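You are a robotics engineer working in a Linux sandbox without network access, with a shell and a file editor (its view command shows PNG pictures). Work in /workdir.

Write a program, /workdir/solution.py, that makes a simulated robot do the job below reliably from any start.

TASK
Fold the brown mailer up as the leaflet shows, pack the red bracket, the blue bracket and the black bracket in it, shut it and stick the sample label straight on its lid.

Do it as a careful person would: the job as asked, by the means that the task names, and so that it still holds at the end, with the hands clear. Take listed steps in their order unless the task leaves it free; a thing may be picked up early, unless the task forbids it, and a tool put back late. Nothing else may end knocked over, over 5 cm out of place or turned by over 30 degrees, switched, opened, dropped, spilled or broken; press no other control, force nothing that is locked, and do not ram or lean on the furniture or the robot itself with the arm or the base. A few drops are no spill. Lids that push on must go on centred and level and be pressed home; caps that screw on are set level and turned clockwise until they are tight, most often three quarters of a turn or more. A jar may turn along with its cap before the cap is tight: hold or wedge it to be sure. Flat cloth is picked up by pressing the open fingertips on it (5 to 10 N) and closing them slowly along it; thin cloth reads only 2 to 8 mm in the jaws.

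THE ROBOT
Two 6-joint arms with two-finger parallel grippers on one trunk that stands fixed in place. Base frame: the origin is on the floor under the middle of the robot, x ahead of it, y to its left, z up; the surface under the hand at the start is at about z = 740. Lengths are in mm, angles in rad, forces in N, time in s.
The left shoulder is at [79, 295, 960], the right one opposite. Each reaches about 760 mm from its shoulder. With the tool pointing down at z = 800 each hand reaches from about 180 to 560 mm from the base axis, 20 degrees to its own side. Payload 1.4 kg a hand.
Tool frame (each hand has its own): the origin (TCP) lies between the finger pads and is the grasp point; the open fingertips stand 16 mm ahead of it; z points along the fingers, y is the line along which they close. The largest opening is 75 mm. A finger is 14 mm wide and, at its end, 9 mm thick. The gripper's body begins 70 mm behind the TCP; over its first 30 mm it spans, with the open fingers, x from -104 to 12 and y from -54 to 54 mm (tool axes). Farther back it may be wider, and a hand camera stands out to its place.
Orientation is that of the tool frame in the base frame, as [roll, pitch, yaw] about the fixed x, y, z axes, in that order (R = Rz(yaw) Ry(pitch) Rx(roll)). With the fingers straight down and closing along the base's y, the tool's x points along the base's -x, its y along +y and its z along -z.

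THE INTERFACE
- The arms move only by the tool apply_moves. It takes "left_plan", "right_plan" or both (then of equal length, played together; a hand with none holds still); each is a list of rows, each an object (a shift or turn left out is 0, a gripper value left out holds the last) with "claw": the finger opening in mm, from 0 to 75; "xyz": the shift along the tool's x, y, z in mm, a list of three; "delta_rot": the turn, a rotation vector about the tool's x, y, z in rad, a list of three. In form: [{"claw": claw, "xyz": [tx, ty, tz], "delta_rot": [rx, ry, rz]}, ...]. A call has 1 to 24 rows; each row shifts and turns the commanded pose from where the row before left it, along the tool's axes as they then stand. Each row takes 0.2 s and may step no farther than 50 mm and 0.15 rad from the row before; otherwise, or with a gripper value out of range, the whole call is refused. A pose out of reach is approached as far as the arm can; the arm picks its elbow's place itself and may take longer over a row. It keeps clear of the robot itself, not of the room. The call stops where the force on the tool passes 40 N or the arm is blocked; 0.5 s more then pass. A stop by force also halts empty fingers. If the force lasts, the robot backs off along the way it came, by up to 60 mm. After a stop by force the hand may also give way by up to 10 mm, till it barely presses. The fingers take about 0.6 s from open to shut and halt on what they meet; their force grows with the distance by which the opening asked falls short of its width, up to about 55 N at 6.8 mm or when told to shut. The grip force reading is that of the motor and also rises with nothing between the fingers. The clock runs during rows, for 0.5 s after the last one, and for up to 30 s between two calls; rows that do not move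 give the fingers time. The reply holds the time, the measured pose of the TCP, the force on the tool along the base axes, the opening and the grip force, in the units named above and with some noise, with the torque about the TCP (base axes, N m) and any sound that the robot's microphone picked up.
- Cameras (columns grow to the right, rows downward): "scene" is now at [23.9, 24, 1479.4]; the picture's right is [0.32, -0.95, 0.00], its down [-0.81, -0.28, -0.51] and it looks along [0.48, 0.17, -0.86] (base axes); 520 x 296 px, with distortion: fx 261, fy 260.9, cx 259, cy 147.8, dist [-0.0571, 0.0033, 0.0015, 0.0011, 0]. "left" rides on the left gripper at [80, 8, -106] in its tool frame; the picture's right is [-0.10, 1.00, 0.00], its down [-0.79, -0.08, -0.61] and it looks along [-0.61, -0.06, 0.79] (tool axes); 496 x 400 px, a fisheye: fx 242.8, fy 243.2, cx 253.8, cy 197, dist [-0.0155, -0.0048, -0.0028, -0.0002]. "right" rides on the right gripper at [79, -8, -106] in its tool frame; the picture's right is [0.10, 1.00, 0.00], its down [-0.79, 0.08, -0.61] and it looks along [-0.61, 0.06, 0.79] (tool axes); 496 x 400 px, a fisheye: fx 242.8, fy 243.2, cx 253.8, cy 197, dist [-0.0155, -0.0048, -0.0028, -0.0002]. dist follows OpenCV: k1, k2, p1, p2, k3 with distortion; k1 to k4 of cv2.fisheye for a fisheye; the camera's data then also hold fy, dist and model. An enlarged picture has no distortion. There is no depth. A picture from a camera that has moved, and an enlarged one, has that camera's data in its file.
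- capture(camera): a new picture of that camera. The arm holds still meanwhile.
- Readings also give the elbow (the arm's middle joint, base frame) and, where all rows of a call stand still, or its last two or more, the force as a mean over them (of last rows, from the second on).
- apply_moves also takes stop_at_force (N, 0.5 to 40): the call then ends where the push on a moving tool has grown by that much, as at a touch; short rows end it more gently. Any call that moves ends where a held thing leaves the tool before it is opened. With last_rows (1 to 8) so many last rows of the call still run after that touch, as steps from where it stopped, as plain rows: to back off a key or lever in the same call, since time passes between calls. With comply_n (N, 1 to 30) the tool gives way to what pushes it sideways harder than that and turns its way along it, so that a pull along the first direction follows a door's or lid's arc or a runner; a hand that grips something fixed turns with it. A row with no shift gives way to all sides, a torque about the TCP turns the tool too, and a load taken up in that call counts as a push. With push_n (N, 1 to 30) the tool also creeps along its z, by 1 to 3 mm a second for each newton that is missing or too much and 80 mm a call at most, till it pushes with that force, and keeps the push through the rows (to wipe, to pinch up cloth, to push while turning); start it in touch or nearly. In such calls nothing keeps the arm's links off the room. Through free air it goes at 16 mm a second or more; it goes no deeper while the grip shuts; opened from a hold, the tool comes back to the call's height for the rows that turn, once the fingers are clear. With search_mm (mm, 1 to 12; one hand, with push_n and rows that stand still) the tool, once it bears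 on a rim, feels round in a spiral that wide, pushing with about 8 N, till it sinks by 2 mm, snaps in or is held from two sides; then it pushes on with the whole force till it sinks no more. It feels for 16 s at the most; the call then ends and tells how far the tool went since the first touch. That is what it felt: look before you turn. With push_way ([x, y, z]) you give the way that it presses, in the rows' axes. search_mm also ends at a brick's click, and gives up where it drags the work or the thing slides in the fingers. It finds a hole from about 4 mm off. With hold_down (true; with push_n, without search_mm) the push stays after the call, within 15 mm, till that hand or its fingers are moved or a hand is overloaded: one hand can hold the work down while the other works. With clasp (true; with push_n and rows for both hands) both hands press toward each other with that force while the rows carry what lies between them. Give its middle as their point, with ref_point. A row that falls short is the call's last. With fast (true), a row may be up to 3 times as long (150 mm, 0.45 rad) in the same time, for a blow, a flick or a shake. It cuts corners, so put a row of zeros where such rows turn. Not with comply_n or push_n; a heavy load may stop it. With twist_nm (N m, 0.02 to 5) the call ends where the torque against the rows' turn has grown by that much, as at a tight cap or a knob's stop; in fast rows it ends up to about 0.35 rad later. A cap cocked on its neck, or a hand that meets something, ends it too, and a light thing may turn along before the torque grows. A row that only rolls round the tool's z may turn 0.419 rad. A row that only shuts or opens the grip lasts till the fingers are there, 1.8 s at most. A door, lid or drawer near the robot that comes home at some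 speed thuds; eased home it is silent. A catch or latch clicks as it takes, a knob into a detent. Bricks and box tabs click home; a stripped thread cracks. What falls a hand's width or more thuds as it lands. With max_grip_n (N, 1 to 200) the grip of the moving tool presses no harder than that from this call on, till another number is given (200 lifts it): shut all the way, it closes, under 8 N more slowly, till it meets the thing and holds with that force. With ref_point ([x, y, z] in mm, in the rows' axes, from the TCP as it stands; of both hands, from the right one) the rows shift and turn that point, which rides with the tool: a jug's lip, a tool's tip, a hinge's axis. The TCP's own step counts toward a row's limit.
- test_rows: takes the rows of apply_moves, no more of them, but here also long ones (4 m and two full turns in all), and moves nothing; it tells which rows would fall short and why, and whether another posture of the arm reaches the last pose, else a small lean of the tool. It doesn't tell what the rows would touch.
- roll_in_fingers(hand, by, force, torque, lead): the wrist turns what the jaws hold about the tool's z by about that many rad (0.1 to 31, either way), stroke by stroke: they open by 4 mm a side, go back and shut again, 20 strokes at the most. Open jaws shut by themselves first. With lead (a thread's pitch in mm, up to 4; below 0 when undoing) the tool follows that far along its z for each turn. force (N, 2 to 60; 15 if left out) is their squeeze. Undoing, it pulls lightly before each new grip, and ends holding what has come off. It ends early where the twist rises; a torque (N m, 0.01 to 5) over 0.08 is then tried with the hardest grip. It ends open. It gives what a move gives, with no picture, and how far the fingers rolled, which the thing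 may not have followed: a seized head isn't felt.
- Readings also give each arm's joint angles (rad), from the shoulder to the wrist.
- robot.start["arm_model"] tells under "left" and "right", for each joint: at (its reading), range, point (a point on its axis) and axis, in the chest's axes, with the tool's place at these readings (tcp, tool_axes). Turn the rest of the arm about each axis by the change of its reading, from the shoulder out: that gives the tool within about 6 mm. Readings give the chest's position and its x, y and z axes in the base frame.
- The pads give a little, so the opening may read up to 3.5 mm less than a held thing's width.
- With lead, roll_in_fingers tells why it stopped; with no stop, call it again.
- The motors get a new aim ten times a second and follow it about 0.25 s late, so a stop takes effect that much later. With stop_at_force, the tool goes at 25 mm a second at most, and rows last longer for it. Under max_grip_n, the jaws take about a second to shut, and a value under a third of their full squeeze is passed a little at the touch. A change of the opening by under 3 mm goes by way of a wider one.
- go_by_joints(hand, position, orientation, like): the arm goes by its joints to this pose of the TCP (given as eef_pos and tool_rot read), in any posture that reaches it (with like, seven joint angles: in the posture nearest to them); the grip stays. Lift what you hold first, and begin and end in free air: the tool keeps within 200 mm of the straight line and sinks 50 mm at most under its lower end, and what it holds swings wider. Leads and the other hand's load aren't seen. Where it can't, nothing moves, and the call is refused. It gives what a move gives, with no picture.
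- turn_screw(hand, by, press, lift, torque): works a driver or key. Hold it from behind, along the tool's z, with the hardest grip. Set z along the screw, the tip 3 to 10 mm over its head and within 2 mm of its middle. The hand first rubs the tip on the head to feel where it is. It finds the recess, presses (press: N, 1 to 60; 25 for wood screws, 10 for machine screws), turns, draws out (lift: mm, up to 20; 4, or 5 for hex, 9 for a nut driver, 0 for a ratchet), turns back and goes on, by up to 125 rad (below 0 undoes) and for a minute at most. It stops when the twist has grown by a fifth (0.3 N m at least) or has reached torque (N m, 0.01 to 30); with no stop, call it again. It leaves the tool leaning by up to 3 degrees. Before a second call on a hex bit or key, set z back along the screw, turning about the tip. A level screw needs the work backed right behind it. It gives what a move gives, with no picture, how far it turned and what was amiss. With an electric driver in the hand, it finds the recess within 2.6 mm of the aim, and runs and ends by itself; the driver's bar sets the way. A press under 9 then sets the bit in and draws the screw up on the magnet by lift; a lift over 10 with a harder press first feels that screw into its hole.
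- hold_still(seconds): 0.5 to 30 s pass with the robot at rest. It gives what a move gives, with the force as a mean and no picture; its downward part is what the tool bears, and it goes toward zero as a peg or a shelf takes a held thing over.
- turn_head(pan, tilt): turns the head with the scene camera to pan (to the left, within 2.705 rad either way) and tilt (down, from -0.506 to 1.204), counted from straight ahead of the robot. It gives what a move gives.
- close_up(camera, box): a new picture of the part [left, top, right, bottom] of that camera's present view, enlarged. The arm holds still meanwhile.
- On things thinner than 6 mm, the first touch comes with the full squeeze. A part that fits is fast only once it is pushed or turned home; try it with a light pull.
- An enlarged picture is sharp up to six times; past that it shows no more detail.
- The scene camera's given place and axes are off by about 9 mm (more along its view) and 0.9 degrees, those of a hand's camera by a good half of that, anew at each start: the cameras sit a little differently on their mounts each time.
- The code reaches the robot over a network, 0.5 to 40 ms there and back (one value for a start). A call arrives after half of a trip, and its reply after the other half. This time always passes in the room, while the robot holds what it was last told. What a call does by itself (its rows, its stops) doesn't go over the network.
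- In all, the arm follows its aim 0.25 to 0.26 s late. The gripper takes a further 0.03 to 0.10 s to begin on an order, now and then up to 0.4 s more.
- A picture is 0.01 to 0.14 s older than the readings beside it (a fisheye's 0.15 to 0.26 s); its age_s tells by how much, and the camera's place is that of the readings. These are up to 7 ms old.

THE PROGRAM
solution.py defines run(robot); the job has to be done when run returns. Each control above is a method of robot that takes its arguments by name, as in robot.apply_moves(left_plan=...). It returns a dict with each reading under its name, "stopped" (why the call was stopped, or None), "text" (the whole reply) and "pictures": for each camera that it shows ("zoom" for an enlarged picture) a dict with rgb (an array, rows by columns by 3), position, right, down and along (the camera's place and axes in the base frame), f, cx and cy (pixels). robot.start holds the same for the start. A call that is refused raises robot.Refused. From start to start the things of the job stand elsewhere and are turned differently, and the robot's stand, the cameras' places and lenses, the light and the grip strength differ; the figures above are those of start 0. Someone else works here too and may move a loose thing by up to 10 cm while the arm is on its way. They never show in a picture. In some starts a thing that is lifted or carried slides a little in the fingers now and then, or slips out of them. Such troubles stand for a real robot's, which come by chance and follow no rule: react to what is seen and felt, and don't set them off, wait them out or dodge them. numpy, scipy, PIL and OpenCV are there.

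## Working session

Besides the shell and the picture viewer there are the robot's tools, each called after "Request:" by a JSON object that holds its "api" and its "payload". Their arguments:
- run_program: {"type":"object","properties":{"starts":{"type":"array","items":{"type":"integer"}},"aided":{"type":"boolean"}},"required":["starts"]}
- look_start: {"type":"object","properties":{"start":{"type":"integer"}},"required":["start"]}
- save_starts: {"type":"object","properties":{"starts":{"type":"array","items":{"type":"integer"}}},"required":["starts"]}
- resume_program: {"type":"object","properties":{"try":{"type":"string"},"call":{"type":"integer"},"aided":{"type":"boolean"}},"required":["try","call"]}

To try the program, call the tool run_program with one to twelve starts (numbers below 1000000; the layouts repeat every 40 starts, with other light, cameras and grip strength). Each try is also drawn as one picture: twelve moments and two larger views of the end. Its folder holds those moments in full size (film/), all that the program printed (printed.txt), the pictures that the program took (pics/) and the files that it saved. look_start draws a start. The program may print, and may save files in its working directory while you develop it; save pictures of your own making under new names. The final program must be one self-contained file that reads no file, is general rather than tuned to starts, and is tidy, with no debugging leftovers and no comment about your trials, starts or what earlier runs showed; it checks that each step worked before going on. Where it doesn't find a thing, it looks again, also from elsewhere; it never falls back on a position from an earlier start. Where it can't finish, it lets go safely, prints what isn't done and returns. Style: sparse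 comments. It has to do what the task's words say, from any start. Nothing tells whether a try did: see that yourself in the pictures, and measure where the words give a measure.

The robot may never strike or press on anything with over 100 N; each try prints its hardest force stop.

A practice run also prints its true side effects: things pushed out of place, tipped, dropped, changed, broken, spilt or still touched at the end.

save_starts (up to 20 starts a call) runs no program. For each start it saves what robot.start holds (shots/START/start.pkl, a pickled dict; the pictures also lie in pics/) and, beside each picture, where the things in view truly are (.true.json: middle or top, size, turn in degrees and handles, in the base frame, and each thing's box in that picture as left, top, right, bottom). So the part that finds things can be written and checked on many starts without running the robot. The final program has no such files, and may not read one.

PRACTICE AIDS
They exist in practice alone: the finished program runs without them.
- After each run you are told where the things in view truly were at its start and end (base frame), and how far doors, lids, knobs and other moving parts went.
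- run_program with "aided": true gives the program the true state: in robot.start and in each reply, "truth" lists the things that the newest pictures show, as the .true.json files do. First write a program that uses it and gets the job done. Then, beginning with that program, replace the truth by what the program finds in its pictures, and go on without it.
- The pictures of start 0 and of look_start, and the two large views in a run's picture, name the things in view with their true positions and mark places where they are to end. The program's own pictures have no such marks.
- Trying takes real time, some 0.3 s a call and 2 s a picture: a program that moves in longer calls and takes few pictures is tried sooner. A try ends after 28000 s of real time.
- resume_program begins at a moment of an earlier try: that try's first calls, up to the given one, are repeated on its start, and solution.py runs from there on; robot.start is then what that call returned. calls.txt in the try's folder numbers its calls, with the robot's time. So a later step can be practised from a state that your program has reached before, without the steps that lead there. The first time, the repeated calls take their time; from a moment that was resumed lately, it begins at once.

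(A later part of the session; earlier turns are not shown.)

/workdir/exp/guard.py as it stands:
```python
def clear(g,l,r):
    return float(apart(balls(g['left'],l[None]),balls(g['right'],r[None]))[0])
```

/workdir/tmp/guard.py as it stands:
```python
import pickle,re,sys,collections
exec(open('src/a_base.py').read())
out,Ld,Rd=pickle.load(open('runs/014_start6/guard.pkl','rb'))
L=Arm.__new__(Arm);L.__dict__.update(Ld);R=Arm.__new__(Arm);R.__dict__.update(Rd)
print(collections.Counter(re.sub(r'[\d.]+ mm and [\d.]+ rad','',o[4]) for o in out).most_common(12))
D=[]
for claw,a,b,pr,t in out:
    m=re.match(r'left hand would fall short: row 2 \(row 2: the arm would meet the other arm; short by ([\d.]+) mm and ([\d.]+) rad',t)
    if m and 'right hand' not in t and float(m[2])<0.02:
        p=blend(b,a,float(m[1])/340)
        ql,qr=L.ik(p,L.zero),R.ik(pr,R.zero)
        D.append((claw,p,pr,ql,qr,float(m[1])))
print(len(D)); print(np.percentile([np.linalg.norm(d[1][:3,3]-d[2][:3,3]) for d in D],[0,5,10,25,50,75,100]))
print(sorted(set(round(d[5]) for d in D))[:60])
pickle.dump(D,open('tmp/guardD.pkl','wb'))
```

```bash
cd /workdir; ls; wc -l src/*.py exp/lib.py exp/dev.py exp/guard.py
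```

```text
build.py
exp
mont.py
pics
runs
shots
solution.py
src
start0
tmp
  245 src/a_base.py
  136 src/b_rig.py
  138 src/c_box.py
  144 src/d_see.py
  142 src/e_cal.py
   84 src/f_plan.py
   95 src/g_weave.py
  255 exp/lib.py
   54 exp/dev.py
    2 exp/guard.py
 1295 total
```

```bash
cd /workdir; cat src/a_base.py src/b_rig.py src/c_box.py
```

```text
import cv2
import numpy as np
from scipy.ndimage import map_coordinates
from scipy.optimize import least_squares
from scipy.spatial import ConvexHull
from scipy.spatial.transform import Rotation

TABLE = 740.0
HANDS = ("left", "right")
X, Y, Z = np.eye(3)
rad = np.radians


class Failed(Exception):
    pass


def vec(*a):
    return np.array(a, float)


def unit(v):
    v = np.asarray(v, float)
    return v / np.linalg.norm(v, axis=-1, keepdims=True)


def dot(a, b):
    return (a * b).sum(-1)


def rot(v):
    x, y, z = v
    a = (x * x + y * y + z * z) ** 0.5
    if a < 1e-12:
        return np.eye(3)
    k = np.array([[0, -z, y], [z, 0, -x], [-y, x, 0]]) / a
    return np.eye(3) + np.sin(a) * k + (1 - np.cos(a)) * k @ k


def rotvec(r):
    return Rotation.from_matrix(r).as_rotvec()


def frame(r=np.eye(3), p=(0, 0, 0)):
    t = np.eye(4)
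    t[:3, :3], t[:3, 3] = r, p
    return t


def inv(t):
    return frame(t[:3, :3].T, -t[:3, :3].T @ t[:3, 3])


def at(t, p):
    return np.asarray(p, float) @ t[:3, :3].T + t[:3, 3]


def nudge(x):
    return frame(rot(x[3:6]), x[:3])


def hinge(point, axis, angle):
    r = rot(np.asarray(axis, float) * angle)
    return frame(r, point - r @ point)


def flat(x, y, yaw, z=TABLE):
    return frame(rot(Z * yaw), (x, y, z))


def yaw_of(t):
    return np.arctan2(t[1, 0], t[0, 0])


def wrap(a, period=2 * np.pi):
    return (a + period / 2) % period - period / 2


def blend(a, b, s):
    turn = rot(s * rotvec(b[:3, :3] @ a[:3, :3].T))
    return frame(turn @ a[:3, :3], (1 - s) * a[:3, 3] + s * b[:3, 3])


def gap(a, b):
    return np.linalg.norm(a[:3, 3] - b[:3, 3]), np.linalg.norm(rotvec(a[:3, :3].T @ b[:3, :3]))


def shifted(t, d):
    return frame(t[:3, :3], t[:3, 3] + d)


def read_pose(reply, hand):
    r = Rotation.from_euler("xyz", reply[hand + "_tool_rot"]).as_matrix()
    return frame(r, reply[hand + "_eef_pos"])


# ---------------------------------------------------------------- arms

WRIST = vec(-44, 0, -166.3)
JOINTS = [0, 1, 3, 4, 5, 6]
MASSES = vec(0, 1.4, 1.0, 0.45, 0.4, 0.7)
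GIVE = vec(0, 0.00075, 0.0003, 0.0055, 0.007, 0)  # unread bending, rad per N m
SOFT = 1 / vec(80, 80, 80, 10.5, 10, 10)  # the motors' yield, rad per N m
DRAG = vec(2.5, 7, 4, 4, 6, 4.5) / 1000  # how far friction makes each joint trail, rad
TIP = vec(1, 0, 16)


class Arm:
    """Kinematics. `error` holds the joints' offsets from their readings, then the shoulder's misplacement."""

    def __init__(self, hand, start):
        model = start["arm_model"][hand]
        chest = np.array(start["chest position"], float)
        self.hand = hand
        self.side = 1 if hand == "left" else -1
        self.points = np.array(model["point"])[JOINTS] + chest
        self.axes = unit(np.array(model["axis"])[JOINTS])
        self.zero = np.array(model["at"])[JOINTS]
        self.limits = np.array(model["range"])[JOINTS]
        axes = Rotation.from_matrix(np.array(model["tool_axes"]).T).as_matrix()
        self.tool = frame(axes, model["tcp"] + chest)
        self.error = np.zeros(11)
        self.command = read_pose(start, hand)
        self.synced = True
        self.claw = 75.0
        self.bias = np.zeros(6)
        self.note(start)
        self.forget()

    def forget(self):
        """Takes where the arm is for where it should be."""
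        self.aim, self.want, self.trend, self.push = self.pose, self.q, np.zeros(6), np.zeros(3)

    def note(self, reply):
        self.q = np.array(reply[self.hand + "_joint angles"])[JOINTS]
        self.read = read_pose(reply, self.hand)
        self.force = np.array(reply[self.hand + "_wrist_force"])
        self.width = reply[self.hand + "_width"]

    def links(self, q):
        t, out = np.eye(4), []
        for p, a, d in zip(self.points, self.axes, q - self.zero):
            t = t @ hinge(p, a, d)
            out.append(t)
        return out

    def fk(self, q):
        return self.links(q)[-1] @ self.tool

    def ik(self, goal):
        """Joint angles for one pose or a stack of them; nan beyond reach."""
        x, y, z, p = np.moveaxis(goal[..., :3, :], -1, 0)
        wrist = p + WRIST[0] * x + WRIST[2] * z - self.points[0] * (1, 1, 0) - self.points[1] * Z
        bearing = np.arctan2(wrist[..., 1], wrist[..., 0])
        out = np.stack([np.cos(bearing), np.sin(bearing), 0 * bearing], -1)
        pitch = np.arctan2(dot(z, out), z[..., 2]) % (2 * np.pi)
        r, h = dot(wrist, out) - 20 - 74 * np.sin(pitch), wrist[..., 2] - 74 * np.cos(pitch)
        upper, fore, crook = 264.0, np.hypot(60, 245), np.arctan2(60, 245)
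        with np.errstate(invalid="ignore"):
            elbow = np.arccos((r * r + h * h - upper ** 2 - fore ** 2) / (2 * upper * fore))
        shoulder = np.arctan2(r, h) - np.arctan2(fore * np.sin(elbow), upper + fore * np.cos(elbow))
        across = np.cos(pitch)[..., None] * out - np.sin(pitch)[..., None] * Z
        return np.stack([-self.side * bearing, shoulder, elbow + crook, pitch - shoulder - elbow - crook,
                         np.arccos(np.clip(-self.side * dot(z, np.cross(Z, out)), -1, 1)),
                         self.side * np.arctan2(dot(y, across), dot(x, across))], -1)

    def margin(self, q):
        return np.nan_to_num(np.minimum(q - self.limits[:, 0], self.limits[:, 1] - q).min(-1), nan=-1)

    def sag(self, q):
        links = self.links(q)
        p = np.array([at(l, p) for l, p in zip(links, self.points)])
        axes = np.array([l[:3, :3] @ a for l, a in zip(links, self.axes)])
        centres = np.array([p[0], (p[1] + p[2]) / 2, (p[2] + p[3]) / 2, p[4], p[5],
                            at(links[-1] @ self.tool, (-40, 0, -90))])
        moments = np.cumsum((MASSES[:, None] * centres)[::-1], 0)[::-1] - np.cumsum(MASSES[::-1])[::-1, None] * p
        return GIVE * 9.81e-3 * (moments[:, 0] * axes[:, 1] - moments[:, 1] * axes[:, 0])

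    def shoulder(self, error):
        return frame(p=error[6:9]) @ hinge(self.points[0], (error[9], error[10], 0), 1)

    def truly(self, q, error=None, sag=None):
        error = self.error if error is None else error
        return self.shoulder(error) @ self.fk(q + error[:6] + (self.sag(q) if sag is None else sag))

    def solve(self, goal):
        """Joint readings that put the tool truly at goal."""
        q = self.ik(inv(self.shoulder(self.error)) @ goal)
        return q - self.error[:6] - (self.sag(q) if q.ndim == 1 else 0)

    def reaches(self, goal, margin=0.04):
        return self.margin(self.solve(goal)) > margin

    def torques(self, q, force):
        links = self.links(q)
        tip = at(links[-1] @ self.tool, TIP)
        return np.array([l[:3, :3] @ a @ np.cross(tip - at(l, p), force)
                         for l, a, p in zip(links, self.axes, self.points)]) / 1000

    def order(self, goal, push):
        """The next pose to command so that the tool is at goal while its tips press with push (N)."""
        q = self.solve(goal)
        if self.margin(q) < 0:
            raise Failed("a pose is out of the %s arm's reach" % self.hand)
        self.trend = np.clip(self.trend + (q - self.want) / 0.004, -1, 1)
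        self.aim, self.want, self.push = goal, q, push
        q = q + DRAG * self.trend - self.bias + (SOFT * self.torques(q, push) if push.any() else 0)
        return self.fk(np.clip(q, *self.limits.T))

    @property
    def pose(self):
        return self.truly(self.q)


# ---------------------------------------------------------------- cameras

def camera_pose(pic):
    axes = np.column_stack([pic["right"], pic["down"], pic["along"]])
    return frame(Rotation.from_matrix(axes).as_matrix(), pic["position"])


def pixels(pic, q):
    x, y, z = q[..., 0], q[..., 1], q[..., 2]
    if pic.get("model") == "fisheye":
        r = np.hypot(x, y) + 1e-9
        th = np.arctan2(r, z)
        s = th * np.polyval(np.r_[pic["dist"][::-1], 1], th * th) / r
        u, v = x * s, y * s
    else:
        u, v = x / np.maximum(z, 1), y / np.maximum(z, 1)
        if pic.get("model") == "radial":
            k1, k2, p1, p2, k3 = pic["dist"]
            r2 = np.minimum(u * u + v * v, 3)
            s = 1 + r2 * (k1 + r2 * (k2 + r2 * k3))
            u, v = (u * s + 2 * p1 * u * v + p2 * (r2 + 2 * u * u),
                    v * s + p1 * (r2 + 2 * v * v) + 2 * p2 * u * v)
    return np.stack([pic["cx"] + pic["f"] * u, pic["cy"] + pic.get("fy", pic["f"]) * v], -1)


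def project(pic, cam, points):
    return pixels(pic, at(inv(cam), points))


def sample(image, uv):
    return map_coordinates(image, [uv[..., 1], uv[..., 0]], order=1, cval=np.nan)


# ---------------------------------------------------------------- the robot

DOWN = np.diag([-1.0, 1.0, -1.0])


class Eye:
    """What a camera's true mount (error[:6]) and lens (error[6:9]) have beyond the given ones."""

    def __init__(self, pic):
        self.pic = {k: v for k, v in pic.items() if k != "rgb"}
        self.tone = bench_tone(pic)
        self.nominal = np.eye(4)
        self.error = np.zeros(9)
        self.tips = [None, None]

    def corrected(self, pic, error=None):
        scale, du, dv = (self.error if error is None else error)[6:9]
        zoom = pic["f"] / self.pic["f"]
        return dict(pic, f=pic["f"] * (1 + scale), fy=pic.get("fy", pic["f"]) * (1 + scale),
                    cx=pic["cx"] + du * zoom, cy=pic["cy"] + dv * zoom)


class Rig:
    """Moves both hands along true poses and keeps track of what they were told."""

    def __init__(self, robot):
        self.robot = robot
        self.arms = {h: Arm(h, robot.start) for h in HANDS}
        self.last = robot.start
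        self.eyes = {name: Eye(pic) for name, pic in robot.start["pictures"].items()}
        for hand, arm in self.arms.items():
            self.eyes[hand].nominal = inv(arm.fk(arm.q)) @ camera_pose(robot.start["pictures"][hand])

    def __getitem__(self, hand):
        return self.arms[hand]

    def call(self, name, **args):
        reply = getattr(self.robot, name)(**args)
        if "left_eef_pos" in reply:
            self.last = reply
            for arm in self.arms.values():
                arm.note(reply)
        return reply

    def play(self, paths, **options):
        """paths: hand -> [(commanded pose, opening)], one row each. Returns why it stopped."""
        count = max(len(p) for p in paths.values())
        for first in range(0, count, 24):
            plans, ends = {}, {}
            for hand, path in paths.items():
                here, rows = self[hand].command, []
                for k in range(first, min(first + 24, count)):
                    pose, claw = path[min(k, len(path) - 1)]
                    step = inv(here) @ pose
                    shift, turn = step[:3, 3].round(1), rotvec(step[:3, :3]).round(3)
                    rows.append({"xyz": shift.tolist(), "delta_rot": turn.tolist(),
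                                 "claw": float(np.clip(claw, 0, 75))})
                    here = here @ frame(rot(turn), shift)
                plans[hand + "_plan"], ends[hand] = rows, (here, claw)
            reply = self.call("apply_moves", **plans, **options)
            short = [hand for hand in ends if hand + " hand out of reach" in reply["text"]]
            for hand, (pose, claw) in ends.items():
                arm = self[hand]
                arm.command, arm.claw = pose, claw
                if reply["stopped"] or hand in short:
                    arm.command, arm.synced = arm.read, False
                    arm.forget()
            if reply["stopped"] or short:
                return reply["stopped"] or "out of reach"
        return None

    def move(self, step=25.0, turn=0.12, rest=0, options=None, **ways):
        """ways: hand -> leg or legs; a leg is a true pose, or (pose, opening), or (pose, opening, push)."""
        ways = {h: w if isinstance(w, list) else [w] for h, w in ways.items()}
        paths = {h: [] for h in ways}
        here = {h: (self[h].aim, self[h].claw, self[h].push) for h in ways}
        for k in range(max(map(len, ways.values()))):
            goals = {}
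            for hand, way in ways.items():
                leg = way[min(k, len(way) - 1)]
                leg = leg if isinstance(leg, tuple) else (leg,)
                goals[hand] = leg + (None, here[hand][1], np.zeros(3))[len(leg):]
            count = int(np.ceil(max(max(*np.divide(gap(here[h][0], goals[h][0]), (step, turn)), 1,
                                        np.linalg.norm(goals[h][2] - here[h][2]) / 4) for h in ways)))
            for hand in ways:
                (a, ca, fa), (b, cb, fb) = here[hand], goals[hand]
                paths[hand] += [(self[hand].order(blend(a, b, s), fa + s * (fb - fa)), ca + s * (cb - ca))
                                for s in np.arange(1, count + 1) / count]
            here = goals
        for path in paths.values():
            path += [path[-1]] * rest
        return self.play(paths, **(options or {}))

    def settle(self, hand):
        """After a move through free air: allows for where the arm has come to rest."""
        arm = self[hand]
        arm.bias = np.clip(arm.bias + 0.8 * (arm.q - arm.want), -0.025, 0.025)

    def jump(self, hand, pose):
        arm = self[hand]
        q = arm.solve(pose)
        order = arm.fk(q)
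        self.call("go_by_joints", hand=hand, position=order[:3, 3].tolist(),
                  orientation=Rotation.from_matrix(order[:3, :3]).as_euler("xyz").tolist(),
                  like=np.insert(q, 2, 0).tolist())
        arm.command, arm.synced, arm.bias = order, True, np.zeros(6)
        arm.forget()

    def grip(self, rest=0, options=None, **claws):
        return self.play({h: [(self[h].command, c)] * (1 + rest) for h, c in claws.items()}, **(options or {}))

    def look(self, camera, box=None):
        if box is None:
            pic = self.call("capture", camera=camera)["pictures"][camera]
        else:
            pic = self.call("close_up", camera=camera, box=[int(b) for b in box])["pictures"]["zoom"]
        eye = self.eyes[camera]
        base = camera_pose(pic) if camera == "scene" else self[camera].pose @ eye.nominal
        view = View(eye.corrected(pic), base @ nudge(eye.error), eye.tone)
        view.raw = pic
        return view


def heading(angle):
    return vec(np.cos(angle), np.sin(angle), 0)


def attitude(camera, toward=0, tilt=0):
    """Fingers down with the camera standing out to one bearing, then pointed toward another (degrees)."""
    return rot(np.cross(-Z, heading(rad(toward))) * rad(tilt)) @ rot(Z * rad(camera - 180)) @ DOWN


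def tip_at(r, point, tip=TIP):
    return frame(r, point - r @ tip)


# ---------------------------------------------------------------- the mailer

CARD = 3.0
MID = CARD / 2
WALL_X, WALL_Y, EAR_X, WING_X = 93.4, 56.6, 90.2, 82.6
TOP_X, INNER_X, END_X = 151.4, 158.2, 213.8
LID_Y, TUCK_Y, END_Y = 114.5, 224.6, 277.0
SIDES = {"left": -1, "right": 1}


def both(half):
    return np.array(half + [(-x, y) for x, y in half[::-1] if x], float)


class Panel:
    """One stiff piece of the blank. Its frame sits on its crease, with x pointing across it and z inward."""

    def __init__(self, parent, origin, bearing, outline):
        self.parent = parent
        self.seat = flat(*origin, rad(bearing), MID)
        outline = np.array(outline, float)
        area = np.sum(outline[:, 0] * np.roll(outline[:, 1], -1) - outline[:, 1] * np.roll(outline[:, 0], -1))
        outline = outline if area > 0 else outline[::-1]
        self.outline = at(inv(self.seat), np.c_[outline, np.full(len(outline), MID)])
        self.length = self.outline[:, 0].max()
        corners = self.outline[:, :2].astype(np.float32)
        grid = np.mgrid[8:self.length:14, -98:99:14].reshape(2, -1).T
        inside = [p for p in grid if cv2.pointPolygonTest(corners, tuple(map(float, p)), True) > 3]
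        rim = [a + (b - a) * s for a, b in zip(corners, np.roll(corners, -1, 0))
               for s in np.arange(0, 1, 1 / np.ceil(np.linalg.norm(b - a) / 8))]
        self.points = np.pad(np.array(rim + inside), ((0, 0), (0, 1)))


def cut_panels():
    notch = [(0, -103.3), (5.5, -104.8), (9.5, -108.8), (11, -114.3)]
    ear = vec((90.2, 60), (138, 60), (142, 64), (142, 96.8), (117.5, 110.8), (90.2, 112.5))
    wing = vec((82.6, 117.7), (92.3, 119.2), (102.6, 125.6), (114.7, 138.7), (130.8, 164.3), (130.8, 201.2),
               (82.6, 217.6))
    tuck = [(77.1, TUCK_Y), (77.1, 253), (76.1, 260.7), (72.2, 268.4), (64.7, 274.5), (54.5, END_Y)]
    inner = [(53.9, INNER_X), (50.8, END_X), (41, END_X), (39.5, 216.5), (20, 216.5), (18.5, END_X)]
    panels = {
        "base": Panel(None, (0, 0), 0, both([(WALL_X, -WALL_Y), (WALL_X, WALL_Y)])),
        "front": Panel("base", (0, -WALL_Y), -90, both(notch + [(EAR_X, -114.3), (EAR_X, -WALL_Y)])),
        "back": Panel("base", (0, WALL_Y), 90, both([(EAR_X, WALL_Y), (EAR_X, LID_Y)])),
        "lid": Panel("back", (0, LID_Y), 90, both([(WING_X, LID_Y), (WING_X, TUCK_Y)])),
        "tuck": Panel("lid", (0, TUCK_Y), 90, both(tuck))}
    for side, s in SIDES.items():
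        bearing = 90 - 90 * s
        for name, parent, x, half in (("outer", "base", WALL_X, [(58.2, WALL_X), (58.2, TOP_X)]),
                                      ("top", side + " outer", TOP_X, [(53.9, TOP_X), (53.9, INNER_X)]),
                                      ("inner", side + " top", INNER_X, inner)):
            panels[side + " " + name] = Panel(parent, (s * x, 0), bearing, both(half)[:, ::-1] * (s, 1))
        panels[side + " front ear"] = Panel("front", (s * EAR_X, -80), bearing, ear * (s, -1))
        panels[side + " back ear"] = Panel("back", (s * EAR_X, 80), bearing, ear * (s, 1))
        panels[side + " wing"] = Panel("lid", (s * WING_X, 182), bearing, wing * (s, 1))
    return panels


PANELS = cut_panels()


def folded(degrees):
    return frame(rot(-Y * rad(degrees)))


class Box:
    """Where the mailer's base lies and how far each crease is folded, in degrees."""

    def __init__(self, pose, angles=None):
        self.pose = pose
        self.angles = dict(dict.fromkeys(list(PANELS)[1:], 0.0), **(angles or {}))

    def crease(self, name):
        """The panel's frame as it would be with its crease flat."""
        panel = PANELS[name]
        if panel.parent is None:
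            return self.pose @ panel.seat
        return self.frame(panel.parent) @ inv(PANELS[panel.parent].seat) @ panel.seat

    def frame(self, name):
        return self.crease(name) @ folded(self.angles.get(name, 0))

    def bent(self, angles):
        return Box(self.pose, dict(self.angles, **angles))

    def moved(self, pose):
        return Box(pose, self.angles)

    def cloud(self, names=PANELS):
        return np.concatenate([at(self.frame(name), PANELS[name].points) for name in names])

    def raised(self, but=()):
        points = self.cloud([name for name in PANELS if name not in but])
        return points[points[:, 2] > self.pose[2, 3] + 12]


# ---------------------------------------------------------------- the hand's bulk

class Block:
    """A convex piece of the hand, from its rectangular sections (z, x from, x to, y from, y to)."""

    def __init__(self, *sections):
        self.corners = np.array([(x, y, z) for z, x0, x1, y0, y1 in sections for x in (x0, x1) for y in (y0, y1)], float)
        self.faces = np.unique(ConvexHull(self.corners).equations.round(5), axis=0).astype(np.float32)

    def distance(self, points):
        return (points @ self.faces[:, :3].T + self.faces[:, 3]).max(-1)


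FINGER = [Block((16, -6, 8, 0, 9), (0, -22, 8, 0, 10), (-32, -56, 8, 0, 17)),
          Block((-32, -56, 8, 0, 17), (-50, -90, 8, 0, 26), (-66, -90, 8, 0, 28))]
BODY = [Block((-58, -92, 10, -44, 44), (-70, -104, 12, -54, 54), (-100, -104, 12, -56, 56), (-126, -100, 10, -56, 56)),
        Block((-96, 0, 100, -28, 28), (-140, 0, 108, -28, 28)),
        Block((-120, -80, -8, -36, 36), (-205, -84, -4, -40, 40))]


def hand_corners(claw):
    finger = np.concatenate([b.corners for b in FINGER]) + Y * claw / 2
    return np.concatenate([finger, finger * (1, -1, 1)] + [b.corners for b in BODY])


def room(pose, claw, cloud, fingers=True):
    """How far the hand stays from these points."""
    points = at(inv(pose), cloud)
    found = [b.distance(points).min() for b in BODY]
    if fingers:
        points[:, 1] = np.abs(points[:, 1]) - claw / 2
        found += [b.distance(points).min() for b in FINGER]
    return min(found)


def gripping(box, name, point, slant=0, flip=False):
    """The tool's pose with its tips closed on a point of a panel, slanted in its plane toward its y."""
    z = -vec(np.cos(rad(slant)), np.sin(rad(slant)), 0)
    y = -Z if flip else Z
    return box.frame(name) @ tip_at(np.c_[np.cross(y, z), y, z], vec(*point, 0))
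```

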